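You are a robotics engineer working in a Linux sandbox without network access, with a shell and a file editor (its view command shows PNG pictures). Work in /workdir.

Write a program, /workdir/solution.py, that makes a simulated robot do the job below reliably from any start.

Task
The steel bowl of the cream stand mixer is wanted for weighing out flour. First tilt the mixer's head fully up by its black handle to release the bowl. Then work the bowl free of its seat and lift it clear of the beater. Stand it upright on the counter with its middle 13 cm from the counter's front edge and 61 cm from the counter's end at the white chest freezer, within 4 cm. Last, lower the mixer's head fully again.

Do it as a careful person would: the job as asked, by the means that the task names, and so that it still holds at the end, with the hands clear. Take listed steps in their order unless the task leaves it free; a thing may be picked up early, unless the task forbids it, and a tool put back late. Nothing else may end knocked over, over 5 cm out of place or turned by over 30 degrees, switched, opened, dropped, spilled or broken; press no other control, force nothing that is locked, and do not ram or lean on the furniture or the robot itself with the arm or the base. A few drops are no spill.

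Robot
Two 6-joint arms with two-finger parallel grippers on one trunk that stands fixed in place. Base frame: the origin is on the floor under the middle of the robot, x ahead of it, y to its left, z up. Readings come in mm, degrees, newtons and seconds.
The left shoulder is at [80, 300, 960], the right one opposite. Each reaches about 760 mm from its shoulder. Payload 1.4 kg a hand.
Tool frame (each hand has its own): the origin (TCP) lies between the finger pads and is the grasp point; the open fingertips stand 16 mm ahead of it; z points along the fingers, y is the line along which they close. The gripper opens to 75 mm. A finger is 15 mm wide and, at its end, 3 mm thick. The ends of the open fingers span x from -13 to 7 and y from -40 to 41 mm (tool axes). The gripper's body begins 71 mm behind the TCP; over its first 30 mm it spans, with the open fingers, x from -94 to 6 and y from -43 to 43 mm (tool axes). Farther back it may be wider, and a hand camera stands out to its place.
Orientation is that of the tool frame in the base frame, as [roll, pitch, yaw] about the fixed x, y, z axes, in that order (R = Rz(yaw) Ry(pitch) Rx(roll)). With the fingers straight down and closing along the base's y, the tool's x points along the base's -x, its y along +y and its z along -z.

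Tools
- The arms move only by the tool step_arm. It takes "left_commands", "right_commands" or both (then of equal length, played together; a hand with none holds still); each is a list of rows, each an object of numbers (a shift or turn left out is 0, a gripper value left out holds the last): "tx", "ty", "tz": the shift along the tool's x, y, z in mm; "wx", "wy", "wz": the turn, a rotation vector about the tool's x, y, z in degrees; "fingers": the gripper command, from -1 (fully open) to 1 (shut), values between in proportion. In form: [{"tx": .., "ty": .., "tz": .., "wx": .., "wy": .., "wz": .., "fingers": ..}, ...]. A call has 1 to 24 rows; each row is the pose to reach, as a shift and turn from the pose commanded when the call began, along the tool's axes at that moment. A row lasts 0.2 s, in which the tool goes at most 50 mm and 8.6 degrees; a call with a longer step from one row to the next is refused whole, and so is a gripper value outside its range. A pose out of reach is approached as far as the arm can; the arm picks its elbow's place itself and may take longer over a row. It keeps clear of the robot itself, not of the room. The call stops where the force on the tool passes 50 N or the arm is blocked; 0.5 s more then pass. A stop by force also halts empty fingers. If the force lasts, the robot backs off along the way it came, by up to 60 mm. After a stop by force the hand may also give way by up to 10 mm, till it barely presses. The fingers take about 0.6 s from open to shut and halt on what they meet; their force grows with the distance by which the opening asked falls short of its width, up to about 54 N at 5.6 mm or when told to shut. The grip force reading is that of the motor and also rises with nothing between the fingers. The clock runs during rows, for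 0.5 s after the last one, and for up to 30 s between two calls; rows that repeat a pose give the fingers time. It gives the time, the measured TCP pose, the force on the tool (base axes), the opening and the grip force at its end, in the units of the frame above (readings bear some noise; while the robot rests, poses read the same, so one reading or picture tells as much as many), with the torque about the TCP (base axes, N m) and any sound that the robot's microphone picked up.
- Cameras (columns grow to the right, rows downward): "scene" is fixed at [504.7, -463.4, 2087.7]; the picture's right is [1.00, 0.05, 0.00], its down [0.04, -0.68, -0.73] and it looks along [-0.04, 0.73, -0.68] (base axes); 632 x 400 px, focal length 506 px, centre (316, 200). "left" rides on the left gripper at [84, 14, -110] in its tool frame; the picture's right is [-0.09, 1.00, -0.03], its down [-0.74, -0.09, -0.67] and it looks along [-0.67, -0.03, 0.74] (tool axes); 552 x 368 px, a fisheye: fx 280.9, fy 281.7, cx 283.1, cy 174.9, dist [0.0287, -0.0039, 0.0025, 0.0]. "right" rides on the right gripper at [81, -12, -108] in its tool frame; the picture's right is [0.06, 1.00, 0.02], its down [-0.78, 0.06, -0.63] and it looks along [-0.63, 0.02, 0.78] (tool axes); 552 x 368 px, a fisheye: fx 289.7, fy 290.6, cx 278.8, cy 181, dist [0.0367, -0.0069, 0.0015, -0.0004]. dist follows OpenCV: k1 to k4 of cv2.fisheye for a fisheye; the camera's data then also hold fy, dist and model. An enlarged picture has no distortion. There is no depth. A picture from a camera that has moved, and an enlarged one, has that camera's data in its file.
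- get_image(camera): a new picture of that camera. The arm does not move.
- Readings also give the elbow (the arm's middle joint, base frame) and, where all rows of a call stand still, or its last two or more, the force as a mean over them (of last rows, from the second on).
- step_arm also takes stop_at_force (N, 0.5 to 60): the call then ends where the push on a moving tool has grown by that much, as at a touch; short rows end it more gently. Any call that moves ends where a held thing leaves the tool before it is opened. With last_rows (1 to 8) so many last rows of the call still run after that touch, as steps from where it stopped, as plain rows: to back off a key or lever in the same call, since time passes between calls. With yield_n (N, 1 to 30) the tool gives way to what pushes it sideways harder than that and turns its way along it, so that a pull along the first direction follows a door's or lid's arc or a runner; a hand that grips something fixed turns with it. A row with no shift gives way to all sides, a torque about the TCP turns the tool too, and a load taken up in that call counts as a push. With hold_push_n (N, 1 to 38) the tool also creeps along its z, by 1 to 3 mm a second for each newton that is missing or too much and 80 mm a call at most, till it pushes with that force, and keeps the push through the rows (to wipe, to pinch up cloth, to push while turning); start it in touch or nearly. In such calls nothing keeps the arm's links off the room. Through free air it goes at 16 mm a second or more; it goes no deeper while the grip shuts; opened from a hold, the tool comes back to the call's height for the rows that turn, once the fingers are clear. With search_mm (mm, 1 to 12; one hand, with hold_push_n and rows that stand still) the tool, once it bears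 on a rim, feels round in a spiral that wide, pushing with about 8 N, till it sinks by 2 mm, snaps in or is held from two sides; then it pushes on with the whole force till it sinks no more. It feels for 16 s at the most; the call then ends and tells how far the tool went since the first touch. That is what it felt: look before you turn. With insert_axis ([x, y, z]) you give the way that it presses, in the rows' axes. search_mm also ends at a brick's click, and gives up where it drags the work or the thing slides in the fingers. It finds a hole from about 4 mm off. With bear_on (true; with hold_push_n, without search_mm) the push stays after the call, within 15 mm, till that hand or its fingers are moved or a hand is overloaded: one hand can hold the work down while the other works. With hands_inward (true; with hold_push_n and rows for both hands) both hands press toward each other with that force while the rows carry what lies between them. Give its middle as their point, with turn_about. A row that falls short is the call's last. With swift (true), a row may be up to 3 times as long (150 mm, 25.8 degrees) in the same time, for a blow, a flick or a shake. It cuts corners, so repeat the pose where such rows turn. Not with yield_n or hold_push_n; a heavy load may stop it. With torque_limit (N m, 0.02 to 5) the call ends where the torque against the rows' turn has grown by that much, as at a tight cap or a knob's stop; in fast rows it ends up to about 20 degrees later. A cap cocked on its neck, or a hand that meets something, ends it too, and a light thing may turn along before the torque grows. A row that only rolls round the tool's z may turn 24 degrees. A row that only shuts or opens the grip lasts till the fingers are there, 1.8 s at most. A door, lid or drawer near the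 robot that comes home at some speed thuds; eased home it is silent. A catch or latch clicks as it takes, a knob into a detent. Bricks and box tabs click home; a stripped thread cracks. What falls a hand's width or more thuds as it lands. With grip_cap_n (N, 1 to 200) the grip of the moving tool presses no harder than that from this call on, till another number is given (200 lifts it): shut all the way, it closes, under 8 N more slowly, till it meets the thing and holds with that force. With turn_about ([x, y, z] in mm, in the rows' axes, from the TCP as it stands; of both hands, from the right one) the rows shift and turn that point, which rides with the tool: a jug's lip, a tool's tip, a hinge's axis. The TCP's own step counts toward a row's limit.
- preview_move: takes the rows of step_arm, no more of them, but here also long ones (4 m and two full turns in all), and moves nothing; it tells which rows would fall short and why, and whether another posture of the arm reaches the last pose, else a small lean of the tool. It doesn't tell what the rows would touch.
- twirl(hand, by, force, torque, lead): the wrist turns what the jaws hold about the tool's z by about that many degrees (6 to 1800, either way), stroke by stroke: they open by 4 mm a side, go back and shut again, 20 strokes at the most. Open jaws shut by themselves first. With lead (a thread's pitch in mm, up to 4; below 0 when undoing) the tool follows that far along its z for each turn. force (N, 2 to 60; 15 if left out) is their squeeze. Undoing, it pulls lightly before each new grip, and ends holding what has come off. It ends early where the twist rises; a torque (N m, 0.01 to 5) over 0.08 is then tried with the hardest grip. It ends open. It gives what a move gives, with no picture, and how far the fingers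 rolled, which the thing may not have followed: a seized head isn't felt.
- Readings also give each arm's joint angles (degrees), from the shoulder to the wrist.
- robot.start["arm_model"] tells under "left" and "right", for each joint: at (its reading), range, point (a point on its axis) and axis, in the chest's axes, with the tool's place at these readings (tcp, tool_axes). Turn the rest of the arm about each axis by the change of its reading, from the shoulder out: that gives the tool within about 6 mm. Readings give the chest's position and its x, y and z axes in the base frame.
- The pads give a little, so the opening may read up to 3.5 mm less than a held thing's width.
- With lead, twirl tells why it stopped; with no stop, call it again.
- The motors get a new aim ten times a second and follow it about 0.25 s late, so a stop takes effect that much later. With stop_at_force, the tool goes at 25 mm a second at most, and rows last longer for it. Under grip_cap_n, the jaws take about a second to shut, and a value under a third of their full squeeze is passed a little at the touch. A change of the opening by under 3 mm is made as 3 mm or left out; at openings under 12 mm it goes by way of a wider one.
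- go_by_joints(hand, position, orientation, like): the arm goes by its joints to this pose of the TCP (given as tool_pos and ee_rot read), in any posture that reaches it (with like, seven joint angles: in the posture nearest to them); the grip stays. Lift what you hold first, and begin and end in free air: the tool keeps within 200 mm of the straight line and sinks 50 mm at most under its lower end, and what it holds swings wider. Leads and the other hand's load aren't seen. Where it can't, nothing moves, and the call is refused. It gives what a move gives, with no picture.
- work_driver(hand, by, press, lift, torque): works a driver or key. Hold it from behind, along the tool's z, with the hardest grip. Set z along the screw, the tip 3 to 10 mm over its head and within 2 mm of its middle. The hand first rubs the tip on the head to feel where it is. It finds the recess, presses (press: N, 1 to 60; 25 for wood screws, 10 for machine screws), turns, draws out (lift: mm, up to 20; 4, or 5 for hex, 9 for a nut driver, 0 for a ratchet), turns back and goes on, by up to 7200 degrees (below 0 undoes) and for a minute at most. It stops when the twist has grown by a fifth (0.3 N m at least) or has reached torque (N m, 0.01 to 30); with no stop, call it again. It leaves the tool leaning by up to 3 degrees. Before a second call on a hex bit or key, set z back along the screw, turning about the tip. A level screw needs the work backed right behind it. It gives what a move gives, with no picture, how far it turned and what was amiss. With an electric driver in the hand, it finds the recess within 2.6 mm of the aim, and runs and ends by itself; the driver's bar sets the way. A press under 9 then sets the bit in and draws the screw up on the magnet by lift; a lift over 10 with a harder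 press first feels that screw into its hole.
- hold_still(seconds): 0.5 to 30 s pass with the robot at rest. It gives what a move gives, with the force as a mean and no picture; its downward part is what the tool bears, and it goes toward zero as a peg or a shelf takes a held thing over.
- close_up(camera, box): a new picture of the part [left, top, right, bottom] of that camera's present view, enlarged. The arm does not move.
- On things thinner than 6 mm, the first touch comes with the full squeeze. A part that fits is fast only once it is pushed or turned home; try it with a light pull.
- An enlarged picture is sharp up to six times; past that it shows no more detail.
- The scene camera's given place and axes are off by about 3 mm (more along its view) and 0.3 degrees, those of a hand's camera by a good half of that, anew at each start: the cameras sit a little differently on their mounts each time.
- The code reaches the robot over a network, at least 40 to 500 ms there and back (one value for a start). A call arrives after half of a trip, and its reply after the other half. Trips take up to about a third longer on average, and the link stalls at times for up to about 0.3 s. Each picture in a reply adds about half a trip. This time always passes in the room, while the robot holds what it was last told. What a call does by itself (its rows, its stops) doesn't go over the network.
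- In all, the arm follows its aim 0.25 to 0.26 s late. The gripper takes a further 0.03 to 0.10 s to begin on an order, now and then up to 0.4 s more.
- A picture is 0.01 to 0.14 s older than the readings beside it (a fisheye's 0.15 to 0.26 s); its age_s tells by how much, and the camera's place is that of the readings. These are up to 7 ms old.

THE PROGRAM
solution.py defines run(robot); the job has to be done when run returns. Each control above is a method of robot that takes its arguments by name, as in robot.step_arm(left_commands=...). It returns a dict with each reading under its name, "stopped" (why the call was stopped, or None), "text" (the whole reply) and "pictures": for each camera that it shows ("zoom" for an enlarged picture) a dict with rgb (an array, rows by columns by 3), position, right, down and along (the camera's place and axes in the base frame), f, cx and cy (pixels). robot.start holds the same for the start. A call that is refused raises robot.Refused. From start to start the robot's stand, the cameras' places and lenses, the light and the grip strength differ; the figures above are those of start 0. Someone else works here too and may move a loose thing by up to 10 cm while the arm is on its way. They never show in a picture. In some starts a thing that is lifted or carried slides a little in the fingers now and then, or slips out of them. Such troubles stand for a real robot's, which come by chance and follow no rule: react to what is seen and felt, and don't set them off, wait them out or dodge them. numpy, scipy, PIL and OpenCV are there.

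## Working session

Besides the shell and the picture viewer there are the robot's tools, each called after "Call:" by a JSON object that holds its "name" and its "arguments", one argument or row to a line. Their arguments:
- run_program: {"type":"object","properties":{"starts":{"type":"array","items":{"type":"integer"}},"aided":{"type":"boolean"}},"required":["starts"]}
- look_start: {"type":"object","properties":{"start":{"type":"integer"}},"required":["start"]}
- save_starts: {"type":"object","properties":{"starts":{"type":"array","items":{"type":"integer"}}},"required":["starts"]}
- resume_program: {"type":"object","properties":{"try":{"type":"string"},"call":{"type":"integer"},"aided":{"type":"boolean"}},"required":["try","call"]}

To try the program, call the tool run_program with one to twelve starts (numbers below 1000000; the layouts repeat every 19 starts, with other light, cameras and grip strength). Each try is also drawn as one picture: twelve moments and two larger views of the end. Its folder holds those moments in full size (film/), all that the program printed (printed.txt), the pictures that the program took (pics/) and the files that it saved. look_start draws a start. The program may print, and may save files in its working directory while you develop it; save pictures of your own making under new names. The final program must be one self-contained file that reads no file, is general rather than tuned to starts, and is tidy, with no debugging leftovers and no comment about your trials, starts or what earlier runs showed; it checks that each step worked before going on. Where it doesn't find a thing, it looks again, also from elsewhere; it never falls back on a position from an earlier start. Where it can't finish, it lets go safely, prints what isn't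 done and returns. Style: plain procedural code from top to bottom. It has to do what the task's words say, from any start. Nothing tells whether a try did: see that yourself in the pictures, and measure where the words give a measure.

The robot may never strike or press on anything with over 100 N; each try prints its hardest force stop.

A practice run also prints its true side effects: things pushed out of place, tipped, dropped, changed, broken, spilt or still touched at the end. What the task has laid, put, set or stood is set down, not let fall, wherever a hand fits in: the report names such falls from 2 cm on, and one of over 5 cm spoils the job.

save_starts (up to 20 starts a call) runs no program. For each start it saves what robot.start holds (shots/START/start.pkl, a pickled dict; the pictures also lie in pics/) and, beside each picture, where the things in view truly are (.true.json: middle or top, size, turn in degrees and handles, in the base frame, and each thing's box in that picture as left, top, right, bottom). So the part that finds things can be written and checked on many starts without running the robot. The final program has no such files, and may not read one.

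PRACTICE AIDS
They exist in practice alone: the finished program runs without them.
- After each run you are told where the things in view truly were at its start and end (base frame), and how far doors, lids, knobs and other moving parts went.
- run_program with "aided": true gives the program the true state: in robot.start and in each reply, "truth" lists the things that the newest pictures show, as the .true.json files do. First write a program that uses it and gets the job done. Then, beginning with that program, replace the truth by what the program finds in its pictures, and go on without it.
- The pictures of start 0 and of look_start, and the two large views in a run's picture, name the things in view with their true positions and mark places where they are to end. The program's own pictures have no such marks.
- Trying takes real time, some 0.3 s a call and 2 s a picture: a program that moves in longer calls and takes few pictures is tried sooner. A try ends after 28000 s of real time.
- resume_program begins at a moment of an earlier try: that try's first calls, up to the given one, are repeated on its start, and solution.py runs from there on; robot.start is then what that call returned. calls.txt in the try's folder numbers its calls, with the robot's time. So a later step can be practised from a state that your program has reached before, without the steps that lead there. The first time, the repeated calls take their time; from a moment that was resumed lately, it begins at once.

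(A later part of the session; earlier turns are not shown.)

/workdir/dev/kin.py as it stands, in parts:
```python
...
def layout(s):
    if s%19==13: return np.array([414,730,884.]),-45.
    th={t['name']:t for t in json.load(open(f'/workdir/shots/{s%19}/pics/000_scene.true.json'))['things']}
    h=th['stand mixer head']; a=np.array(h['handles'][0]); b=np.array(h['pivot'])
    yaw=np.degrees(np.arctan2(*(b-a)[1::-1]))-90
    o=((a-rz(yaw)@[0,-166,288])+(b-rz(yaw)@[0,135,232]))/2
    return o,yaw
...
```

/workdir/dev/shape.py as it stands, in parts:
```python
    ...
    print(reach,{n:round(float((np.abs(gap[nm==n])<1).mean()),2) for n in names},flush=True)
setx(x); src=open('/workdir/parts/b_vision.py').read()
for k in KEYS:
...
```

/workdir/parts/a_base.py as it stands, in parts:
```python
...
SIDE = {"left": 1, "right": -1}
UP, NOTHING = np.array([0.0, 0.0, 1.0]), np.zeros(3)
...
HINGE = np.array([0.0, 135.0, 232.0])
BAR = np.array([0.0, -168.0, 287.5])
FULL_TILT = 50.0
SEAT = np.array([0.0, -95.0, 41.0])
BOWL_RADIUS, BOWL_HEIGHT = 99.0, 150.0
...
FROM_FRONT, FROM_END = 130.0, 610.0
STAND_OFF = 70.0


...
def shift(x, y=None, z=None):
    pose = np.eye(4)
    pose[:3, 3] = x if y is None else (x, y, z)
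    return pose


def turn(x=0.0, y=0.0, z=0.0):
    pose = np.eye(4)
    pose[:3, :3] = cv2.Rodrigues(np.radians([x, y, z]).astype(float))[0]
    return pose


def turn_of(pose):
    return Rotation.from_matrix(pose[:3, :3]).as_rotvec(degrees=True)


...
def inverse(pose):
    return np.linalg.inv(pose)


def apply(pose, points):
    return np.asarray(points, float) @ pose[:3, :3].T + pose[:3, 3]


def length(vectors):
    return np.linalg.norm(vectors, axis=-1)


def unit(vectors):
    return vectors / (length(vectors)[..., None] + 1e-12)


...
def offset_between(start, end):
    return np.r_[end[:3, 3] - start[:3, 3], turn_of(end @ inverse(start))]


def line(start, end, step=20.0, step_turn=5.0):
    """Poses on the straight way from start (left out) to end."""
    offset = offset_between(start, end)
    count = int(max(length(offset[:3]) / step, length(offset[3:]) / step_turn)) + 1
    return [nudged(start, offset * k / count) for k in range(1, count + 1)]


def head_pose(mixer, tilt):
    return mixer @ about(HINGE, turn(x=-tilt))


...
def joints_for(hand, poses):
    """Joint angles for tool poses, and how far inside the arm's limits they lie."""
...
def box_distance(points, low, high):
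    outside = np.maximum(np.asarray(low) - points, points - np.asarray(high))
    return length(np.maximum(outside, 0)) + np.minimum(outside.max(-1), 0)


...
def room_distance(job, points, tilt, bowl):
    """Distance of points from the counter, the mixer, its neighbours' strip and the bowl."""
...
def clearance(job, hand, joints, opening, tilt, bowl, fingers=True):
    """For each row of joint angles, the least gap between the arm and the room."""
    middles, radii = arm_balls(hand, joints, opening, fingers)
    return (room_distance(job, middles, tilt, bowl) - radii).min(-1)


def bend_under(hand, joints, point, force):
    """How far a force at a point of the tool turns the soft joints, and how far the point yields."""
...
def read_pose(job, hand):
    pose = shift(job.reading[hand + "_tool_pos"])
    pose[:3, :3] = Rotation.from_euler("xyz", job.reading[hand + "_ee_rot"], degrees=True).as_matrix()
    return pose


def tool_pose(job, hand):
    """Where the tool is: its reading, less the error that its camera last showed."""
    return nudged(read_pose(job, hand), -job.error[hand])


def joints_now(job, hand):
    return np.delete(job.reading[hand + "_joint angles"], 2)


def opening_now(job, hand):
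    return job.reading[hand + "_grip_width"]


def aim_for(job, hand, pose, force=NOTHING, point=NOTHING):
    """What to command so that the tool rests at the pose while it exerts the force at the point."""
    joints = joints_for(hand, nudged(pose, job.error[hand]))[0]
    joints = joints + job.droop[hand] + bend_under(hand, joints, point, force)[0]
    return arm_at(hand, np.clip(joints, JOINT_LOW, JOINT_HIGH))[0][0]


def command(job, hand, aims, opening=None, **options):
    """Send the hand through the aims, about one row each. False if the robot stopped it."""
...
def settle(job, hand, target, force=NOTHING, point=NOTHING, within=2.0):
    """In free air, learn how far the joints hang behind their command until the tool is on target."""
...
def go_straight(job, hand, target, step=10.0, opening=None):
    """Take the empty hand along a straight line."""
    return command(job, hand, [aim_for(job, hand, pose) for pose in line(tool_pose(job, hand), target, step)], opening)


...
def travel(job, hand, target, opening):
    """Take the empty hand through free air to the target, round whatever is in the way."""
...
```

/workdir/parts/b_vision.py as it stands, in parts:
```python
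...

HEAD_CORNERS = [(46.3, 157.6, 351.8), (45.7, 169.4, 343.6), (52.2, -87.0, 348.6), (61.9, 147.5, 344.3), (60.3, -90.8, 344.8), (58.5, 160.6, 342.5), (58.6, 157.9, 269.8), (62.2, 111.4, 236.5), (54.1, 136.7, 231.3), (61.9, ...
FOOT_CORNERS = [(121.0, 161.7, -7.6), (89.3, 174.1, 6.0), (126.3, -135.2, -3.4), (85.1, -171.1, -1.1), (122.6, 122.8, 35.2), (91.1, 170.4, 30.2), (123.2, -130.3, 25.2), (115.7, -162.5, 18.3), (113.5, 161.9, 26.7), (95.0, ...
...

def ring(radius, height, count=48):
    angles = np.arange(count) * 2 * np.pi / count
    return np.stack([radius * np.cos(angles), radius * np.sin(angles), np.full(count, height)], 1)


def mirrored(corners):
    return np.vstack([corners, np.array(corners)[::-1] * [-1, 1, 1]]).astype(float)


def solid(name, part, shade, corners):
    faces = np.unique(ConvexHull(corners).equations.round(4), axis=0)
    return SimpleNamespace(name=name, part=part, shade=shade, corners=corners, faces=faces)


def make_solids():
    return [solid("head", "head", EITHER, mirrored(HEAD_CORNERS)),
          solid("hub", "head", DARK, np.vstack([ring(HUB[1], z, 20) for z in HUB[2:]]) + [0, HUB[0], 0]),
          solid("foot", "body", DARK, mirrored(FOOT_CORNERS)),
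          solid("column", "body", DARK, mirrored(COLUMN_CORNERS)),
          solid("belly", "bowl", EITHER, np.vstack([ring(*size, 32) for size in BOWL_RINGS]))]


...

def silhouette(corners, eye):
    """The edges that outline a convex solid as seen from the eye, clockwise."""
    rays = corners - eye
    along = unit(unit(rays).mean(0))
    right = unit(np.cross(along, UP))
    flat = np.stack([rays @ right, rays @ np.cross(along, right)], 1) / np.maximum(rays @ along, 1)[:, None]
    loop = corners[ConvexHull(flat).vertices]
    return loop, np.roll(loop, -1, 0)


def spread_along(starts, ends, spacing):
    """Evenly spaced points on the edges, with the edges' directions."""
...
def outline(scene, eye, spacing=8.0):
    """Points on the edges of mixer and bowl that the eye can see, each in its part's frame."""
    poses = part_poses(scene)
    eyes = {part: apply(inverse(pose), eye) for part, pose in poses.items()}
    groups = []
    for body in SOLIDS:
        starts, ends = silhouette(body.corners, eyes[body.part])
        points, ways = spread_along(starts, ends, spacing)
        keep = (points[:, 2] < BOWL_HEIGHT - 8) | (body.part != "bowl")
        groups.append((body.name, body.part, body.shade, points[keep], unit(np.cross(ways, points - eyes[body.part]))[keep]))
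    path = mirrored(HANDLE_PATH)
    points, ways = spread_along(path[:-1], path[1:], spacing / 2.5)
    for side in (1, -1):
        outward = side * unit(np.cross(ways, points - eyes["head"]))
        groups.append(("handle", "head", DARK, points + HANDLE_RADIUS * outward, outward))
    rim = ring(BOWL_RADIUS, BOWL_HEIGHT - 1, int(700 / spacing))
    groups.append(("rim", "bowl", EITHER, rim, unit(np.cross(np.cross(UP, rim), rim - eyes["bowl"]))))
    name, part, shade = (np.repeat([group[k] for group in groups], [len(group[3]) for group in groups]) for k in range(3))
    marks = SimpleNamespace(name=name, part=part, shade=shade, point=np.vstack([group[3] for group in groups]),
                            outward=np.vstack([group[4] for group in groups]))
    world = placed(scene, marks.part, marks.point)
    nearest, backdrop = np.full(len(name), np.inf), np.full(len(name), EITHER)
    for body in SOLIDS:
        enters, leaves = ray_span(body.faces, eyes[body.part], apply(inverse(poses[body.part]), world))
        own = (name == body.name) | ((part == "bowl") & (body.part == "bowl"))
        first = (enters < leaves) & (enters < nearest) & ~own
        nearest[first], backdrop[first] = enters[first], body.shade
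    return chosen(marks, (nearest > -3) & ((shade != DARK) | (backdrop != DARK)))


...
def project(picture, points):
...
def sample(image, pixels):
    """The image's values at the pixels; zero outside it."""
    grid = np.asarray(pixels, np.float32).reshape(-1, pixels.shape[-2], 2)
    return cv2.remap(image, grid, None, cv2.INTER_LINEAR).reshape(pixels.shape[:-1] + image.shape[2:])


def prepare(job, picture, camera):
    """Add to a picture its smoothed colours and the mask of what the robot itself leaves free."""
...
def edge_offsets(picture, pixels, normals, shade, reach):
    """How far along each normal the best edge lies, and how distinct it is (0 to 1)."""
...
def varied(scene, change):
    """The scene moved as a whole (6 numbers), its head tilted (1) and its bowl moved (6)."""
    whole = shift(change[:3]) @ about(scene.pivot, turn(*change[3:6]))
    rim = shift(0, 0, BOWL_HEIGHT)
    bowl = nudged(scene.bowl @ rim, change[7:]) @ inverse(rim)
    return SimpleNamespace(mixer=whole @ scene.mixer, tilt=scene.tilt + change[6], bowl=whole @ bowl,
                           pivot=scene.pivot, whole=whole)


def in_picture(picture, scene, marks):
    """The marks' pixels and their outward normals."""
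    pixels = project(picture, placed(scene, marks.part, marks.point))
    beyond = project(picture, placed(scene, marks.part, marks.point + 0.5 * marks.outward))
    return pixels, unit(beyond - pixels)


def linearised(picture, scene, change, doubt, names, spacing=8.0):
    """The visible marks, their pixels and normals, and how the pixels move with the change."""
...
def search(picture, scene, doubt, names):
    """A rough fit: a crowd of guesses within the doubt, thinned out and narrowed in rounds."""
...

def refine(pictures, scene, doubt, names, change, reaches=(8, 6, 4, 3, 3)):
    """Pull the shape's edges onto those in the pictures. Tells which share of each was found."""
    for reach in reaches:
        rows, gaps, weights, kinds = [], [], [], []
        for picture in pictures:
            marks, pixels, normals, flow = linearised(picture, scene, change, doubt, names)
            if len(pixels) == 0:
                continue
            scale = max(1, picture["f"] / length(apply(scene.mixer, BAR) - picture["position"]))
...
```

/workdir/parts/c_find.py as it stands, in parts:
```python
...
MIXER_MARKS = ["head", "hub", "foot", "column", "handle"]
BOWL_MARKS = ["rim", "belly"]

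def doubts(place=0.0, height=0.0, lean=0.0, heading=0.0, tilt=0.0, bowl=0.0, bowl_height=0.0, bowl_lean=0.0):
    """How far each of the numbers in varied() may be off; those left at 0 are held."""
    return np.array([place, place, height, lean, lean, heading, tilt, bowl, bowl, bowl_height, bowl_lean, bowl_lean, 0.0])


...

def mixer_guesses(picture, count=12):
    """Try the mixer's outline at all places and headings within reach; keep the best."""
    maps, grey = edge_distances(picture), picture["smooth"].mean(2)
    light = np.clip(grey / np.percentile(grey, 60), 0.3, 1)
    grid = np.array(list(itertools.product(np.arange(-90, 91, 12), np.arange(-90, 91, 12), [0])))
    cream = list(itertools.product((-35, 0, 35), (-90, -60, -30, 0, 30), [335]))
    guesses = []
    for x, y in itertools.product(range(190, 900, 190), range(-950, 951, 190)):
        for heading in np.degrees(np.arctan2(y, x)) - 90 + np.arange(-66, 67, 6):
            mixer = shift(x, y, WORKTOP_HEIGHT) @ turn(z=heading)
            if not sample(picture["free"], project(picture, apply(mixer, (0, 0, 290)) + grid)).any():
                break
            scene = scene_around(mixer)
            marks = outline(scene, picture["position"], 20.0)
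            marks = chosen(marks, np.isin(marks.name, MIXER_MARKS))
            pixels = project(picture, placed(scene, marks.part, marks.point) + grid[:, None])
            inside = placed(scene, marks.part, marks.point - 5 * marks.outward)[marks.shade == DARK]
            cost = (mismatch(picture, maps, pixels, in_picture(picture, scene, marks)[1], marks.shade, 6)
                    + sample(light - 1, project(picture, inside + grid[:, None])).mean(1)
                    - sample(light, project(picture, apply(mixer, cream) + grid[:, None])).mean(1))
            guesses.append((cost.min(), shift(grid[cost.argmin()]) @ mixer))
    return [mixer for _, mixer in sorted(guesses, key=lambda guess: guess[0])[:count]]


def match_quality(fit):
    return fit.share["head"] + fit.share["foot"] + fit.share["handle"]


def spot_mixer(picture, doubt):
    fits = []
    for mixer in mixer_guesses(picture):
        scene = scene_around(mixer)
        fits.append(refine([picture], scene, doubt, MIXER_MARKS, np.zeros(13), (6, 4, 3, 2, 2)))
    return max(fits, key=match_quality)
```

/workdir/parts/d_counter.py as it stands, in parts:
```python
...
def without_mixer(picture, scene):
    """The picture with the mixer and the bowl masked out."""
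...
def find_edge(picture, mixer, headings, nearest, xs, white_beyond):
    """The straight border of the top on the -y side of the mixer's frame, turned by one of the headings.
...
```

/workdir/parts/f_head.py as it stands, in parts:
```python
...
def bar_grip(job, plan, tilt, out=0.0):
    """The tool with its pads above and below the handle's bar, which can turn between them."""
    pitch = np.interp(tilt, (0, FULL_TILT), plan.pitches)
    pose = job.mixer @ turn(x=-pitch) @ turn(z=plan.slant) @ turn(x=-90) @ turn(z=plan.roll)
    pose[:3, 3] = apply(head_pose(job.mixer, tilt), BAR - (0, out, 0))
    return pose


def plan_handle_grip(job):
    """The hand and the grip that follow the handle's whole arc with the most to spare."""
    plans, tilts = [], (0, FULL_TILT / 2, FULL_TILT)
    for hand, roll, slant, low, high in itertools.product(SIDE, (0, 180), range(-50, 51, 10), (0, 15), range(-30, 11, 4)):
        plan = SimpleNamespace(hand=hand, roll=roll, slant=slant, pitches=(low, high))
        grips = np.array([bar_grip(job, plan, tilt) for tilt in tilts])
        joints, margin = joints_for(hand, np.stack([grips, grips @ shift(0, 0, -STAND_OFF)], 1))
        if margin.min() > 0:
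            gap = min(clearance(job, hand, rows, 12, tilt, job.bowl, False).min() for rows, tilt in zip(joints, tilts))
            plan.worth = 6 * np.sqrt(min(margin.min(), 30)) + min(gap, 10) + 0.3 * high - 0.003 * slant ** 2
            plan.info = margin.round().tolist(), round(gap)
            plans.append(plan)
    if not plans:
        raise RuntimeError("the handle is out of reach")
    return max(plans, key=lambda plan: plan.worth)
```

View /workdir/dev/t.png

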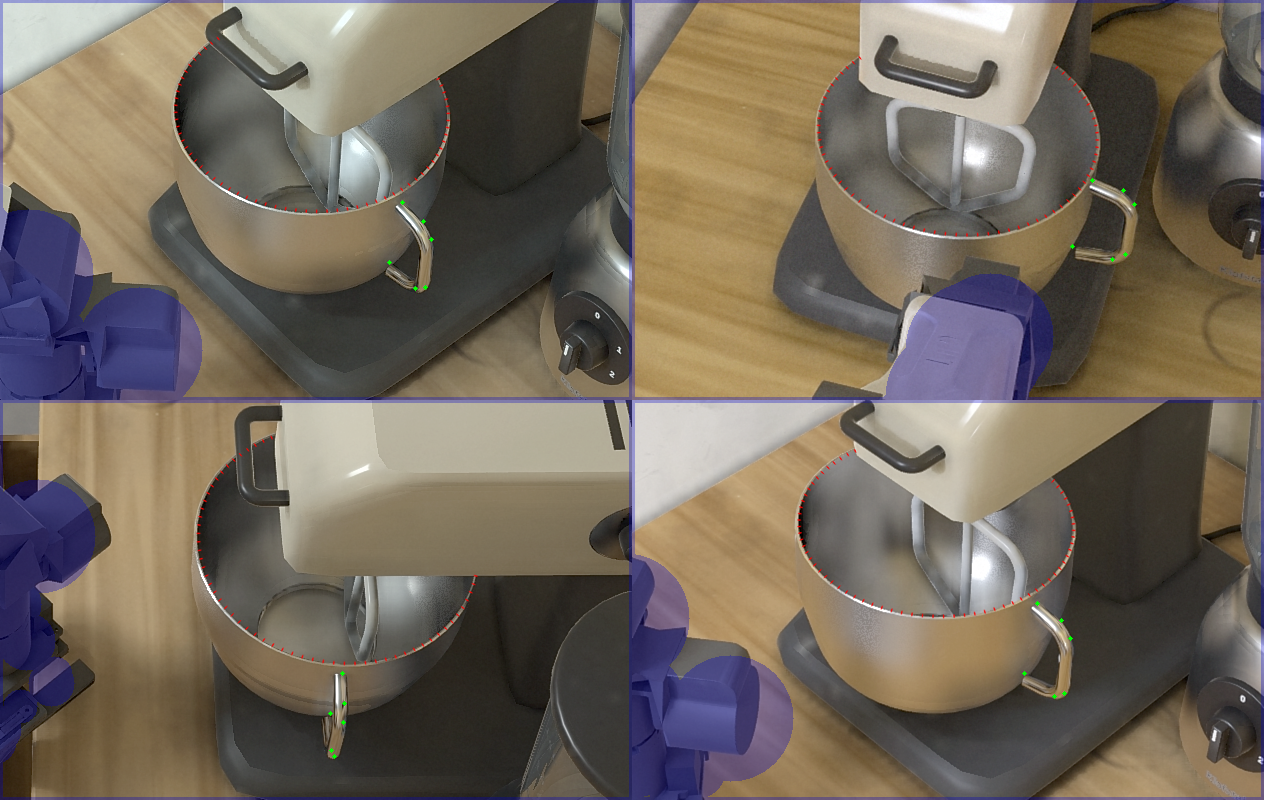

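```bash
cd /workdir && python - <<'EOF'
p='/workdir/parts/b_vision.py'
s=open(p).read()
i=s.index('HEAD_CORNERS ='); j=s.index('def ring(')
s=s[:i]+'''# The corners of the right half of each part; the left half is their mirror image.
HEAD_CORNERS = [(46.3, 157.6, 351.8), (45.7, 169.4, 343.6), (52.2, -87.0, 348.6), (61.9, 147.5, 344.3),
                (60.3, -90.8, 344.8), (58.5, 160.6, 342.5), (58.6, 157.9, 269.8), (62.2, 111.4, 236.5),
                (54.1, 136.7, 231.3), (61.9, -104.4, 235.3), (42.7, -129.0, 228.0), (46.7, -140.6, 235.3),
                (58.9, -133.0, 235.9), (58.6, -133.4, 308.5), (40.1, -143.5, 316.8)]
FOOT_CORNERS = [(121, 162, -7.5), (89, 174, 6), (126, -135, -3.5), (85, -171, -1), (122.5, 123, 35),
                (91, 170.5, 30), (123, -130, 25), (116, -162.5, 18), (113.5, 162, 27), (95, -160, 38)]
COLUMN_CORNERS = [(70.5, 69, 7.5), (53.5, 150.5, 34.5), (51, 60.5, 229), (49.5, 147, 231)]
HANDLE_PATH = [(34.2, -150.7, 287.7), (33.7, -161.7, 287.7), (27.7, -168.2, 287.5)]
# The bowl as (radius, height), and the loop on its side, here called its ear.
BOWL_RINGS = [(44.2, 0.0), (69.1, 24.7), (86.0, 44.0), (93.5, 70.3), (99.4, 92.4), (100.0, 149.0)]
EAR_PATH = np.array([(102.0, 0, 135), (118, 0, 135), (130, 0, 118), (129, 0, 72), (118, 0, 60), (94, 0, 58)])
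ROD_RADIUS = 5.0
# Whether a part is darker than what is seen beside it, or may be darker or brighter.
DARK, EITHER = 1, 0


'''+s[j:]
i=s.index('def make_solids'); j=s.index('def silhouette')
s=s[:i]+'''SOLIDS = [solid("head", "head", EITHER, mirrored(HEAD_CORNERS)),
          solid("hub", "head", DARK, np.vstack([ring(43.2, z, 20) for z in (206.2, 229.4)]) + [0, -71.5, 0]),
          solid("foot", "body", DARK, mirrored(FOOT_CORNERS)),
          solid("column", "body", DARK, mirrored(COLUMN_CORNERS)),
          solid("belly", "bowl", EITHER, np.vstack([ring(*size, 32) for size in BOWL_RINGS]))]


'''+s[j:]
i=s.index('    path = mirrored(HANDLE_PATH)'); j=s.index('    rim = ring(BOWL_RADIUS, BOWL_HEIGHT - 1')
s=s[:i]+'''    for name, part, shade, path in (("handle", "head", DARK, mirrored(HANDLE_PATH)), ("ear", "bowl", EITHER, EAR_PATH)):
        points, ways = spread_along(path[:-1], path[1:], spacing / 2.5)
        for side in (1, -1):
            outward = side * unit(np.cross(ways, points - eyes[part]))
            groups.append((name, part, shade, points + ROD_RADIUS * outward, outward))
'''+s[j:]
s=s.replace('own = (name == body.name) | ((part == "bowl") & (body.part == "bowl"))','own = (name == body.name) | ((name == "rim") & (body.part == "bowl"))')
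# one picture only
i=s.index('def refine(')
s=s[:i]+'''def refine(picture, scene, doubt, names, change=np.zeros(13), reaches=(8, 6, 4, 3, 3)):
    """Pull the shape's edges onto those in the picture. Tells which share of each was found."""
    scale = max(1, picture["f"] / length(apply(scene.mixer, BAR) - picture["position"]))
    for reach in reaches:
        marks, pixels, normals, flow = linearised(picture, scene, change, doubt, names)
        offsets, distinct = edge_offsets(picture, pixels, normals, marks.shade, reach * scale)
        rows, gaps = (normals[..., None] * flow).sum(1) * doubt / scale, offsets / scale
        left = gaps
        for _ in range(6):
            pull = 0.3 * distinct / (1 + (3 * left / reach) ** 2) ** 2
            step = np.linalg.solve(rows.T * pull @ rows + np.eye(len(doubt)),
                                   rows.T @ (pull * gaps) - change / np.maximum(doubt, 1e-9))
            left = gaps - rows @ step
        change = change + step * doubt
    fit = varied(scene, change)
    shown, matched = sample(picture["free"], pixels) > 0.99, (np.abs(left) < 1.5) & (distinct > 0.25)
    fit.share = {name: matched[marks.name == name].sum() / max(shown[marks.name == name].sum(), 25) for name in names}
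    return fit


def track(picture, scene, doubt, names):
    return refine(picture, scene, doubt, names, search(picture, scene, doubt, names))
'''
s=s.replace('pivot=scene.pivot, whole=whole)','pivot=scene.pivot, change=change)')
s=s.replace('''    grid = np.asarray(pixels, np.float32).reshape(-1, pixels.shape[-2], 2)
    return cv2.remap(image, grid, None, cv2.INTER_LINEAR).reshape(pixels.shape[:-1] + image.shape[2:])''','''    shape = pixels.shape[:-1] + image.shape[2:]
    if pixels.size == 0:
        return np.zeros(shape)
    grid = np.asarray(pixels, np.float32).reshape(-1, pixels.shape[-2], 2)
    return cv2.remap(image, grid, None, cv2.INTER_LINEAR).reshape(shape)''')
open(p,'w').write(s)

p='/workdir/parts/c_find.py'
s=open(p).read()
i=s.index('def doubts'); j=s.index('def mixer_guesses')
s=s[:i]+'''def doubts(place=0, height=0, lean=0, heading=0, tilt=0, bowl=0, bowl_height=0, bowl_lean=0, bowl_heading=0):
    """How far each of the numbers in varied() may be off; those left at 0 are held."""
    return np.array([place, place, height, lean, lean, heading, tilt,
                     bowl, bowl, bowl_height, bowl_lean, bowl_lean, bowl_heading], float)


def scene_around(mixer, tilt=0.0, bowl=None):
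    bowl = mixer @ shift(SEAT) if bowl is None else bowl
    return SimpleNamespace(mixer=mixer, tilt=tilt, bowl=bowl, pivot=apply(mixer, (0, 0, 200)))


def take_picture(job, camera):
    return prepare(job, job.robot.get_image(camera=camera)["pictures"][camera], camera)


def close_up(job, middle, radius):
    """The scene camera's view of a ball, enlarged."""
    size = np.array(job.overview["rgb"].shape[1::-1])
    half = size * min(job.overview["f"] * radius / length(middle - job.overview["position"]) / size[1], 0.49)
    centre = np.clip(project(job.overview, middle), half + 0.5, size - half - 0.5)
    reply = job.robot.close_up(camera="scene", box=np.r_[centre - half, centre + half].tolist())
    return prepare(job, reply["pictures"]["zoom"], "scene")


'''+s[j:]
s=s.replace('def mixer_guesses(picture, count=12):','def mixer_guesses(picture, tilt, count=12):').replace('''            scene = scene_around(mixer)
            marks''','''            scene = scene_around(mixer, tilt)
            marks''').replace('apply(mixer, cream)','apply(head_pose(mixer, tilt), cream)')
i=s.index('def spot_mixer')
s=s[:i]+'''def spot_mixer(picture, tilt):
    fits = [refine(picture, scene_around(mixer, tilt), doubts(20, 10, 0.3, 6), MIXER_MARKS, reaches=(6, 4, 3, 2, 2))
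            for mixer in mixer_guesses(picture, tilt)]
    return max(fits, key=match_quality)


def closer_fit(job, scene):
    picture = close_up(job, apply(scene.mixer, (0, 0, 190 + scene.tilt)), 270 + scene.tilt)
    return track(picture, scene, doubts(15, 15, 0.3, 3, tilt=4, bowl=10), MIXER_MARKS + BOWL_MARKS)


def find_mixer(job):
    """Seek the mixer all over the scene camera's view, moving the arms out of the way if need be."""
    for rest in [None] + RESTS:
        for hand in SIDE if rest else ():
            park(job, hand, rest)
        job.overview = take_picture(job, "scene")
        for tilt in (job.tilt, FULL_TILT - job.tilt, FULL_TILT / 2):
            fit = closer_fit(job, spot_mixer(job.overview, tilt))
            note('find', match_quality(fit), fit.tilt)
            if match_quality(fit) > 1.4:
                job.mixer, job.tilt, job.bowl = fit.mixer, fit.tilt, fit.bowl
                return
    raise RuntimeError("the mixer was not found")


def mixer_in_place(job):
    """Look at the mixer and its head from above. False if it had moved and was found anew."""
    fit = closer_fit(job, scene_around(job.mixer, job.tilt, job.bowl))
    moved = length(apply(fit.mixer, BAR) - apply(job.mixer, BAR))
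    note('above', match_quality(fit), moved, fit.tilt)
    if match_quality(fit) > 1.2 and moved < 15:
        job.tilt = fit.tilt
        return True
    find_mixer(job)
    return False


def look_by_hand(job, hand):
    """Fit mixer and bowl to the hand camera's picture. Its shift and turn are the readings' error."""
    picture = take_picture(job, hand)
    scene = scene_around(job.mixer, job.tilt, job.bowl)
    scene.pivot = tool_pose(job, hand)[:3, 3]
    doubt, names = doubts(8, 8, 3, 3, tilt=0.7, bowl=4, bowl_height=2), MIXER_MARKS + BOWL_MARKS
    fits = [track(picture, scene, doubt, names), refine(picture, scene, doubt, names, np.r_[job.error[hand], np.zeros(7)])]
    fit = max(fits, key=lambda fit: sum(fit.share.values()))
    note('hand', fit.change[:10], list(fit.share.values()), pic=(picture, fit))
    return picture, fit
'''
open(p,'w').write(s)

p='/workdir/parts/a_base.py'
s=open(p).read()
s=s.replace('STAND_OFF = 70.0','STAND_OFF = 70.0\nRESTS = [(210, 440, 1030), (230, 280, 1030)]')
s+='''

def park(job, hand, rest=RESTS[0]):
    """Put an idle hand near its own shoulder, fingers down, above the worktop."""
    target = shift(rest[0], rest[1] * SIDE[hand], rest[2]) @ turn(y=180)
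    here = read_pose(job, hand)
    if length(offset_between(here, target)[:3]) < 50:
        return
    if job.mixer is None:
        go_straight(job, hand, target, 25)
    else:
        travel(job, hand, target, 40)
'''
open(p,'w').write(s)

p='/workdir/parts/d_counter.py'
s=open(p).read()
s+='''

def note_edges(job, picture, scene):
    """Keep the counter's front edge and its end, if this picture shows more of them than any before."""
    picture, to_room = without_mixer(picture, scene), job.mixer @ inverse(scene.mixer)
    seen, front = find_edge(picture, scene.mixer, np.arange(-12, 12.1, 0.4), 170, np.arange(-400, 700, 8.0), False)
    note('front', seen, None if front is None else offset_between(np.eye(4), inverse(scene.mixer) @ front)[[1, 5]])
    if seen > job.front.seen:
        job.front = SimpleNamespace(seen=seen, frame=to_room @ front)
    if job.front.frame is not None:
        heading = turn_of(inverse(job.mixer) @ job.front.frame)[2] - 90
        seen, end = find_edge(picture, scene.mixer, [heading], 125, np.arange(-200, 300, 4.0), True)
        note('end', seen, None if end is None else (inverse(scene.mixer) @ end)[0, 3])
        if seen > job.end.seen:
            job.end = SimpleNamespace(seen=seen, frame=to_room @ end)


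def outlooks(job, points):
    """Hands and poses from which a hand camera sees the points best, the best first."""
    found = []
    for hand in SIDE:
        camera = job.robot.get_image(camera=hand)["pictures"][hand]
        poses = np.array([job.mixer @ shift(x, y, z) @ turn(z=heading) @ turn(y=90 + pitch) @ turn(z=roll)
                          for x, y, z, heading, pitch, roll in itertools.product(
                              range(-300, 301, 100), (-400, -320), (200, 280), range(30, 181, 30), (30, 45, 60), (-60, 0, 60))])
        joints, margin = joints_for(hand, poses)
        poses = poses[(margin > 10) & (clearance(job, hand, joints, 75, job.tilt, job.bowl) > 40)]
        free = prepare(job, camera, hand)["free"]
        inside = cv2.distanceTransform(free.astype(np.uint8), cv2.DIST_L2, 3).clip(0, 30)
        found += [(sample(inside, project(camera, apply(read_pose(job, hand) @ inverse(pose), points))).mean(), hand, pose)
                  for pose in poses]
    best = []
    for _, hand, pose in sorted(found, key=lambda outlook: -outlook[0]):
        if len(best) < 4 and all(length(pose[:3, 3] - other[:3, 3]) > 120 for _, other in best):
            best.append((hand, pose))
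    return best


def find_goal(job):
    """Measure the bowl's new place off the counter's edges, by a hand camera where need be."""
    note_edges(job, job.overview, scene_around(job.mixer, job.tilt, job.bowl))
    if job.front.seen < 250 or job.end.seen < 100:
        around = apply(job.mixer, [(x, y, 0) for x in range(-450, 151, 50) for y in range(-400, 101, 50)])
        for hand, pose in outlooks(job, around):
            reach_for(job, hand, pose, 75)
            picture, fit = look_by_hand(job, hand)
            if fit.share["foot"] > 0.4:
                note_edges(job, picture, fit)
            if job.front.seen >= 250 and job.end.seen >= 100:
                break
    if job.front.seen < 150 or job.end.seen < 40:
        raise RuntimeError("the counter's front edge and its end at the freezer were not both found")
    corner = apply(inverse(job.front.frame), job.end.frame[:3, 3])[0]
    job.goal = job.front.frame @ shift(corner + FROM_END, FROM_FRONT, 0)
    note('goal', job.goal[:3, 3], (inverse(job.mixer) @ job.goal)[:3, 3])
'''
open(p,'w').write(s)

p='/workdir/parts/a_base.py'
s=open(p).read()
s+='''

def reach_for(job, hand, target, opening):
    """Take one hand to the target, once the other is out of its way."""
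    park(job, "right" if hand == "left" else "left")
    travel(job, hand, target, opening)
'''
open(p,'w').write(s)

p='/workdir/parts/f_head.py'
s=open(p).read()
s=s.replace('            plan.info = margin.round().tolist(), round(gap)\n','')
s+='''

def take_handle(job, plan):
    """Close in on the handle under the hand camera's eye and grip it. False if that failed."""
    hand = plan.hand
    reach_for(job, hand, bar_grip(job, plan, job.tilt, 6) @ shift(0, 0, -STAND_OFF), 36)
    if not mixer_in_place(job):
        return False
    for distance in (30, 0):
        fit = look_by_hand(job, hand)[1]
        if fit.share["handle"] < 0.5:
            return False
        job.error[hand], job.tilt = fit.change[:6], fit.tilt
        target = bar_grip(job, plan, job.tilt, 6) @ shift(0, 0, -distance)
        if not (go_straight(job, hand, target, 7) and settle(job, hand, target, within=2 if distance else 4)):
            return False
    grip = aim_for(job, hand, bar_grip(job, plan, job.tilt, 1))
    command(job, hand, [grip] * 4, 0)
    note('shut', opening_now(job, hand))
    return 6 < opening_now(job, hand) < 16


def tilt_at(job, point):
    """The head's tilt when its handle is at the point."""
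    _, y, z = np.array([apply(inverse(job.mixer), point) - HINGE, BAR - HINGE]).T
    now, down = np.degrees(np.arctan2(z, -y))
    return now - down


def swing_head(job, plan, goal):
    """Lead the handle along its arc, pushing only as hard as the head needs, till it is at its stop."""
    hand, way = plan.hand, np.sign(goal - FULL_TILT / 2)
    bar = apply(inverse(tool_pose(job, hand)) @ head_pose(job.mixer, job.tilt), BAR)
    per_degree = np.radians(length(BAR - HINGE))
    push = pressed = 0.0
    for _ in range(40):
        ahead = way * head_pose(job.mixer, job.tilt)[:3, :3] @ unit(np.cross(BAR - HINGE, (1, 0, 0)))
        softness = ahead @ bend_under(hand, joints_now(job, hand), bar, ahead)[1] / per_degree
        left = way * (goal - job.tilt)
        stride = np.clip(left / 2, 3 * softness, 12 * softness if push else 6 * softness)
        tilts = job.tilt + way * np.linspace(0, stride, int(stride) + 3)[1:]
        aims = [aim_for(job, hand, bar_grip(job, plan, tilt) @ shift(-bar), push * ahead, bar) for tilt in tilts]
        if not command(job, hand, aims + aims[-1:]) or opening_now(job, hand) < 5:
            break
        job.tilt = tilt_at(job, apply(tool_pose(job, hand), bar))
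        harder = way * (tilts[-1] - job.tilt) / softness
        push += harder
        pressed = max(pressed + harder, 0) if left < 2.5 else 0
        note('swing', job.tilt, push, pressed, softness, np.array(job.reading[hand + '_ft_force']) @ ahead)
        if pressed > 5 or way * (job.tilt - goal) > 1.5 or push > 36:
            break
    job.tilt = float(np.clip(tilt_at(job, apply(tool_pose(job, hand), bar)), 0, FULL_TILT))
    rest = aim_for(job, hand, bar_grip(job, plan, job.tilt) @ shift(-bar))
    command(job, hand, line(job.aim[hand], rest, 6))


def leave_handle(job, plan):
    here = tool_pose(job, plan.hand)
    clear = shift(head_pose(job.mixer, job.tilt)[:3, :3] @ (0, -5, 0)) @ here
    command(job, plan.hand, [aim_for(job, plan.hand, clear)] * 3, 36)
    go_straight(job, plan.hand, clear @ shift(0, 0, -STAND_OFF))


def tilt_head(job, goal):
    for _ in range(5):
        if abs(job.tilt - goal) < 1.5:
            return
        plan = plan_handle_grip(job)
        note('plan', plan.hand, plan.roll, plan.slant, plan.pitches)
        if take_handle(job, plan):
            swing_head(job, plan, goal)
        leave_handle(job, plan)
        mixer_in_place(job)
    if abs(job.tilt - goal) > 3:
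        raise RuntimeError("the head stays at %.0f degrees" % job.tilt)
'''
open(p,'w').write(s)
EOF
cat > parts/g_bowl.py <<'EOF'


# ---------------------------------------------------------------- moving the bowl

BOWL_WEIGHT, BOWL_MIDDLE = 6.0, (0, 0, 85)
HOVER = 16.0


def rim_grip(azimuth, pitch, way):
    """The tool in the bowl's frame, pinching its wall and slanting down along it."""
    depth = min(24, 71 * np.sin(np.radians(pitch)) - 6 * np.cos(np.radians(pitch)) - 4)
    return (turn(z=azimuth) @ shift(BOWL_RADIUS - 2, 0, BOWL_HEIGHT - depth) @ turn(z=90 * way)
            @ shift(10, 0, 0) @ turn(y=90 + pitch))


def off_rim(grip):
    return shift(0, 0, 25) @ grip @ shift(0, 0, -STAND_OFF)


def bowl_way(job, end):
    """Upright poses of the bowl just above its support: toward the front first, then along the counter."""
    start, stop = inverse(job.goal) @ job.bowl, inverse(job.goal) @ end
    headings = np.unwrap([np.arctan2(pose[1, 0], pose[0, 0]) for pose in (start, stop)])
    (x0, y0), (x1, y1) = start[:2, 3], stop[:2, 3]
    count = int(max(np.hypot(x1 - x0, y1 - y0) / 12, np.degrees(abs(headings[1] - headings[0])) / 4)) + 2
    poses = []
    for part in np.linspace(0, 1, count):
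        y = np.interp(part, (0, 0.4, 0.85, 1), (y0, min(y0, y1 - 12), y1 - 12, y1))
        pose = job.goal @ shift(x0 + part * (x1 - x0), y, 0) @ turn(z=np.degrees(np.interp(part, (0, 1), headings)))
        from_foot = box_distance(apply(inverse(job.mixer), pose[:3, 3])[:2], (-127, -175), (127, 175))
        overhang = np.interp(from_foot - 10, *zip(*BOWL_RINGS))
        poses.append(shift(0, 0, HOVER + max(SEAT[2] - overhang, 0)) @ pose)
    return poses


def grip_worth(job, hand, grips, opening):
    """How much reach and room is to spare over the last axis of tool poses; negative if there is none."""
    joints, margin = joints_for(hand, grips)
    gap = clearance(job, hand, joints.reshape(-1, 6), opening, job.tilt, None).reshape(margin.shape)
    return np.minimum(np.minimum(margin - 2, gap - 12), 16).min(-1)


def plan_carry(job):
    """The hand, the grip on the rim and the bowl's way that have the steepest grip with reach to spare."""
    headings = np.arange(-180, 180, 10)
    ends = np.array([job.goal @ turn(z=heading) @ shift(-6, 0, 0) for heading in headings])
    turns = np.abs([turn_of(inverse(job.bowl) @ end)[2] for end in ends])
    options = []
    for hand, way, pitch in itertools.product(SIDE, (1, -1), range(15, 51, 5)):
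        holds = np.array([rim_grip(azimuth, pitch, way) for azimuth in headings])
        at_start, at_end = (grip_worth(job, hand, np.stack([grips, off_rim(grips), shift(0, 0, HOVER) @ grips], 1), 45)
                            for grips in (job.bowl @ holds, job.goal @ holds))
        for k, j in itertools.product(range(36), np.flatnonzero(turns < 125)):
            worth = min(at_start[k], at_end[(k + j + 18) % 36])
            if worth > 0 and not -25 < way * headings[k] < 85:
                options.append((pitch + 4 * np.sqrt(worth) - 0.05 * turns[j], hand, holds[k], j, (pitch, headings[k], way, headings[j], worth)))
    ways = [np.array(bowl_way(job, end)) for end in ends]
    for _, hand, hold, j, info in sorted(options, key=lambda option: -option[0]):
        ear = np.array([apply(pose, EAR_PATH[1:5]) for pose in ways[j]])
        if room_distance(job, ear, job.tilt, None).min() > 15 and grip_worth(job, hand, ways[j] @ hold, 5) > 0:
            note('carry', hand, info)
            return SimpleNamespace(hand=hand, hold=hold, way=list(ways[j]), end=ends[j])
    raise RuntimeError("no grip reaches both the bowl and its place")


def bowl_quality(fit):
    return fit.share["rim"] + 0.3 * fit.share["belly"]


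def bowl_picture(job, bowl, radius=170):
    return close_up(job, apply(bowl, BOWL_MIDDLE), radius)


def fit_bowl(job, picture, bowl, doubt):
    return track(picture, scene_around(job.mixer, job.tilt, bowl), doubt, BOWL_MARKS)


def with_ear_found(job, picture, bowl):
    """The bowl turned to where its ear is seen; left as it is if no ear shows."""
    fits = [refine(picture, scene_around(job.mixer, job.tilt, bowl @ turn(z=heading)), doubts(bowl_heading=4), ["ear"],
                   reaches=(6, 3)) for heading in range(0, 360, 6)]
    best = max(fits, key=lambda fit: fit.share["ear"])
    note('ear', best.share["ear"], fits[0].share["ear"], turn_of(inverse(bowl) @ best.bowl)[2])
    return best.bowl if best.share["ear"] > max(0.65, fits[0].share["ear"] + 0.15) else bowl


def find_bowl(job):
    """Look for the free bowl where it was last, then all over between the mixer and the goal."""
    picture = bowl_picture(job, job.bowl)
    fit = fit_bowl(job, picture, job.bowl, doubts(bowl=15, bowl_height=2, bowl_lean=1))
    note('bowl', bowl_quality(fit), fit.change[7:12], pic=(picture, fit))
    for rest in RESTS:
        if bowl_quality(fit) > 0.75:
            break
        for hand in SIDE:
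            park(job, hand, rest)
        wide, loose = close_up(job, apply(job.goal, (-130, 30, 90)), 330), doubts(bowl=35, bowl_height=15, bowl_lean=8)
        guesses = [job.goal @ shift(x, y, 20) for x in range(-420, 161, 70) for y in (-70, 0, 70, 140)]
        rough = max((fit_bowl(job, wide, guess, loose) for guess in guesses), key=bowl_quality)
        picture = bowl_picture(job, rough.bowl)
        fit = fit_bowl(job, picture, rough.bowl, doubts(bowl=15, bowl_height=15, bowl_lean=5))
        note('sought', bowl_quality(fit), (inverse(job.mixer) @ fit.bowl)[:3, 3], pic=(picture, fit))
    if bowl_quality(fit) < 0.6:
        raise RuntimeError("the bowl was not found upright near the mixer")
    job.bowl = with_ear_found(job, picture, fit.bowl)


def take_bowl(job, plan):
    """Close in on the rim under the hand camera's eye and grip it. False if that failed."""
    hand, planned = plan.hand, job.bowl
    reach_for(job, hand, off_rim(job.bowl @ plan.hold), 45)
    fit = look_by_hand(job, hand)[1]
    if fit.share["rim"] < 0.5:
        return False
    job.error[hand] = fit.change[:6]
    job.bowl = job.mixer @ inverse(fit.mixer) @ fit.bowl
    grip = job.bowl @ plan.hold
    if not (settle(job, hand, off_rim(grip), within=4) and go_straight(job, hand, grip, 8) and settle(job, hand, grip)):
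        return False
    command(job, hand, [job.aim[hand]] * 4, 0)
    note('shut', opening_now(job, hand))
    return 1.5 < opening_now(job, hand) < 14


def bear_bowl(job, plan, bowls, loads):
    """Move the held bowl through the poses, bearing these shares of its weight. False if it is lost."""
    middle = apply(inverse(plan.hold), BOWL_MIDDLE)
    aims = [aim_for(job, plan.hand, bowl @ plan.hold, load * BOWL_WEIGHT * UP, middle) for bowl, load in zip(bowls, loads)]
    went = command(job, plan.hand, aims + aims[-1:])
    if went and loads[-1] == 1:
        settle(job, plan.hand, bowls[-1] @ plan.hold, BOWL_WEIGHT * UP, middle, 3)
    job.bowl = tool_pose(job, plan.hand) @ inverse(plan.hold)
    note('bear', offset_between(bowls[-1], job.bowl), job.droop[plan.hand], opening_now(job, plan.hand), job.reading["stopped"])
    return not job.reading["stopped"] and opening_now(job, plan.hand) > 1.5


def watch_hold(job, plan):
    """See from above how the bowl hangs in the fingers."""
    picture = bowl_picture(job, job.bowl)
    fit = fit_bowl(job, picture, job.bowl, doubts(bowl=8, bowl_height=6, bowl_lean=4))
    note('hold', bowl_quality(fit), fit.change[7:12], pic=(picture, fit))
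    if bowl_quality(fit) > 0.7:
        job.bowl = fit.bowl
        plan.hold = inverse(fit.bowl) @ tool_pose(job, plan.hand)


def carry_bowl(job, plan):
    """Lift the bowl off its support, carry it low to the goal and let the counter take its weight."""
    idle_droop = job.droop[plan.hand]
    rise = [job.bowl] * 3 + line(job.bowl, plan.way[0], 4)
    held = bear_bowl(job, plan, rise, np.minimum(np.arange(1, len(rise) + 1) / 4, 1))
    for leg in np.array_split(plan.way, 1 + len(plan.way) // 14):
        if held:
            watch_hold(job, plan)
            held = bear_bowl(job, plan, leg, np.ones(len(leg)))
    if held:
        watch_hold(job, plan)
        held = bear_bowl(job, plan, [plan.way[-1]] * 2, [1, 1])
    if held:
        sink = line(plan.way[-1], shift(0, 0, -3) @ plan.end, 3)
        bear_bowl(job, plan, sink, np.linspace(1, 0.8, len(sink)))
    job.droop[plan.hand] = idle_droop
    rest = plan.end @ plan.hold if held else tool_pose(job, plan.hand)
    command(job, plan.hand, line(job.aim[plan.hand], aim_for(job, plan.hand, rest), 5))
    job.bowl = tool_pose(job, plan.hand) @ inverse(plan.hold)
    note('down', offset_between(plan.end, job.bowl))
    if held:
        job.bowl = plan.end


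def leave_bowl(job, plan):
    command(job, plan.hand, [job.aim[plan.hand]] * 3, 40)
    go_straight(job, plan.hand, off_rim(tool_pose(job, plan.hand)))


def bowl_miss(job):
    """How far the bowl is from standing upright at the goal."""
    local = inverse(job.goal) @ job.bowl
    standing = local[2, 2] > np.cos(np.radians(6)) and abs(local[2, 3]) < 15
    return length(apply(local, (6, 0, 0))[:2]) if standing else np.inf


def move_bowl(job):
    find_bowl(job)
    for _ in range(6):
        if bowl_miss(job) < 16:
            return
        plan = plan_carry(job)
        if take_bowl(job, plan):
            carry_bowl(job, plan)
        leave_bowl(job, plan)
        find_bowl(job)
        note('miss', bowl_miss(job))
    if bowl_miss(job) > 30:
        raise RuntimeError("the bowl does not stand at its place")
EOF
cat > parts/h_run.py <<'EOF'


# ---------------------------------------------------------------- the job

def new_job(robot, reading):
    job = SimpleNamespace(robot=robot, reading=reading, mixer=None, tilt=0.0, bowl=None, goal=None, overview=None,
                          front=SimpleNamespace(seen=0, frame=None), end=SimpleNamespace(seen=0, frame=None),
                          error={hand: np.zeros(6) for hand in SIDE}, droop={hand: np.zeros(6) for hand in SIDE})
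    job.aim = {hand: read_pose(job, hand) for hand in SIDE}
    return job


def run(robot):
    job = new_job(robot, robot.start)
    for hand in SIDE:
        here = read_pose(job, hand)
        go_straight(job, hand, shift(0, 0, max(RESTS[0][2] - 20 - here[2, 3], 0)) @ here, 25)
    find_mixer(job)
    find_goal(job)
    tilt_head(job, FULL_TILT)
    move_bowl(job)
    tilt_head(job, 0.0)
    for hand in SIDE:
        park(job, hand)
EOF
cat > parts/w_note.py <<'EOF'


def note(*a, **k):
    pass
EOF
cat > parts/x_log.py <<'EOF'


import pickle, traceback
LOG = []
TRUTH = {}
def fmt(v):
    if isinstance(v, (str, type(None))): return str(v)
    a = np.asarray(v, float)
    return ' '.join('%.*f' % (2 if abs(x) < 3 else 1 if abs(x) < 100 else 0, x) for x in a.ravel()).join('[]' if a.ndim else ['', ''])
def note(tag, *a, pic=None):
    t = ''
    if TRUTH:
        b = TRUTH.get('mixer bowl', {})
        t = ' || head %s bowl %s %s' % (TRUTH.get('stand mixer head', {}).get('now'), [int(x) for x in b.get('centre', [])], b.get('tilt'))
    line_ = '%d %s %s%s' % (len(LOG), tag, ' '.join(fmt(v) for v in a), t)
    open('notes.txt', 'a').write(line_ + '\n')
    if pic:
        picture, scene = pic
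        im = (255 * (picture['rgb'][:, :, ::-1] / 255.) ** .7).astype(np.uint8).copy()
        im[picture['free'] == 0] = im[picture['free'] == 0] * 0.7 + np.array([60, 0, 0])
        m = outline(scene, picture['position']); px, n = in_picture(picture, scene, m)
        for p, nn, sh in zip(px, n, m.shade):
            if np.abs(p).max() < 3000:
                cv2.line(im, tuple((p * 16).astype(int).tolist()), tuple(((p + 3 * nn) * 16).astype(int).tolist()), (0, 255, 0) if sh else (0, 0, 255), 1, cv2.LINE_AA, 4)
        cv2.imwrite('n%03d_%s.jpg' % (len(LOG), tag), im)
class Proxy:
    def __init__(self, robot):
        self.r = robot; self.start = robot.start; self.Refused = robot.Refused
    def __getattr__(self, name):
        def call(**k):
            r = getattr(self.r, name)(**k)
            TRUTH.update({t['name']: t for t in r.get('truth') or []})
            LOG.append((name, k, {a: v for a, v in r.items() if a != 'pictures'}, {a: (dict(v) if isinstance(v, dict) else v) for a, v in vars(JOBS[-1]).items() if a not in ('robot', 'reading', 'overview')} if JOBS else None))
            extra = [l for l in r['text'].split('\n') if 'sound' in l.lower()]
            if r.get('stopped') or extra: note('!!', str(r.get('stopped')), str(extra))
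            return r
        return call
JOBS = []
_new_job = new_job
def new_job(*a):
    JOBS.append(_new_job(*a)); return JOBS[-1]
_run = run
def run(robot):
    try:
        _run(Proxy(robot))
    except Exception:
        print(traceback.format_exc()[-600:])
    finally:
        pickle.dump(LOG, open('log.pkl', 'wb'))
EOF
cat > dev/build.sh <<'EOF'
#!/bin/bash
# build.sh dev [extra parts] | final
cd /workdir
if [ "$1" = final ]; then cat parts/[a-v]_*.py | grep -v '^ *note(' > solution.py; else shift; cat parts/[a-v]_*.py "$@" parts/x_log.py > solution.py; fi
python -c "import ast;ast.parse(open('/workdir/solution.py').read())" && wc -l solution.py
EOF
chmod +x dev/build.sh; dev/build.sh dev
cd dev && cat > t16.py <<'EOF'
from vis import *
import time
S.note=lambda *a,**k: print(*a,end=' ')
for s in range(19):
    o,yaw=kin.layout(s); M=shift(o)@turn(z=yaw); job=SimpleNamespace(mixer=M,bowl=M@shift(5,-105,41),tilt=50,goal=M@shift(295,-185,0))
    t=time.time(); print(s,end=' ')
    try: p=plan_carry(job)
    except RuntimeError as e: print(e,end='')
    print(f'{time.time()-t:.1f}')
EOF
python t16.py | sed 's/np.int64//g;s/np.float64//g'
```

```text
1166 solution.py
0 carry left (45, (-50), 1, (-30), (12.582408896304912)) 0.3
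1 carry left (50, (-40), 1, (-40), (13.779955504759116)) 0.3
2 carry left (25, (-90), 1, (0), (15.17678765009866)) 0.3
3 carry right (50, (-140), -1, (-10), (6.7794929772327635)) 0.3
4 carry left (35, (-70), 1, (-10), (13.627849415244413)) 0.3
5 carry left (45, (-50), 1, (-10), (13.827553082087377)) 0.3
6 carry left (45, (-50), 1, (-20), (13.945777150309823)) 0.3
7 carry left (50, (-140), -1, (-10), (7.690211314247875)) 0.3
8 carry left (35, (-70), 1, (-10), (13.605303759122023)) 0.3
9 carry left (40, (-60), 1, (-30), (13.485313204607166)) 0.3
10 carry right (50, (-130), -1, (-10), (9.058946694093223)) 0.3
11 carry right (50, (-130), -1, (-10), (9.058946694093116)) 0.3
12 carry left (50, (-40), 1, (-20), (13.779955504759073)) 0.3
13 carry left (45, (-30), 1, (0), (10.37889360237017)) 0.3
14 carry left (50, (-140), -1, (-20), (7.690211314247875)) 0.3
15 carry left (50, (-40), 1, (-20), (11.379181000732913)) 0.3
16 carry right (50, (-130), -1, (-20), (9.058946694093045)) 0.3
17 carry left (35, (-80), 1, (-10), (12.957462194410098)) 0.3
18 carry right (50, (-130), -1, (-10), (9.058946694093052)) 0.3
```

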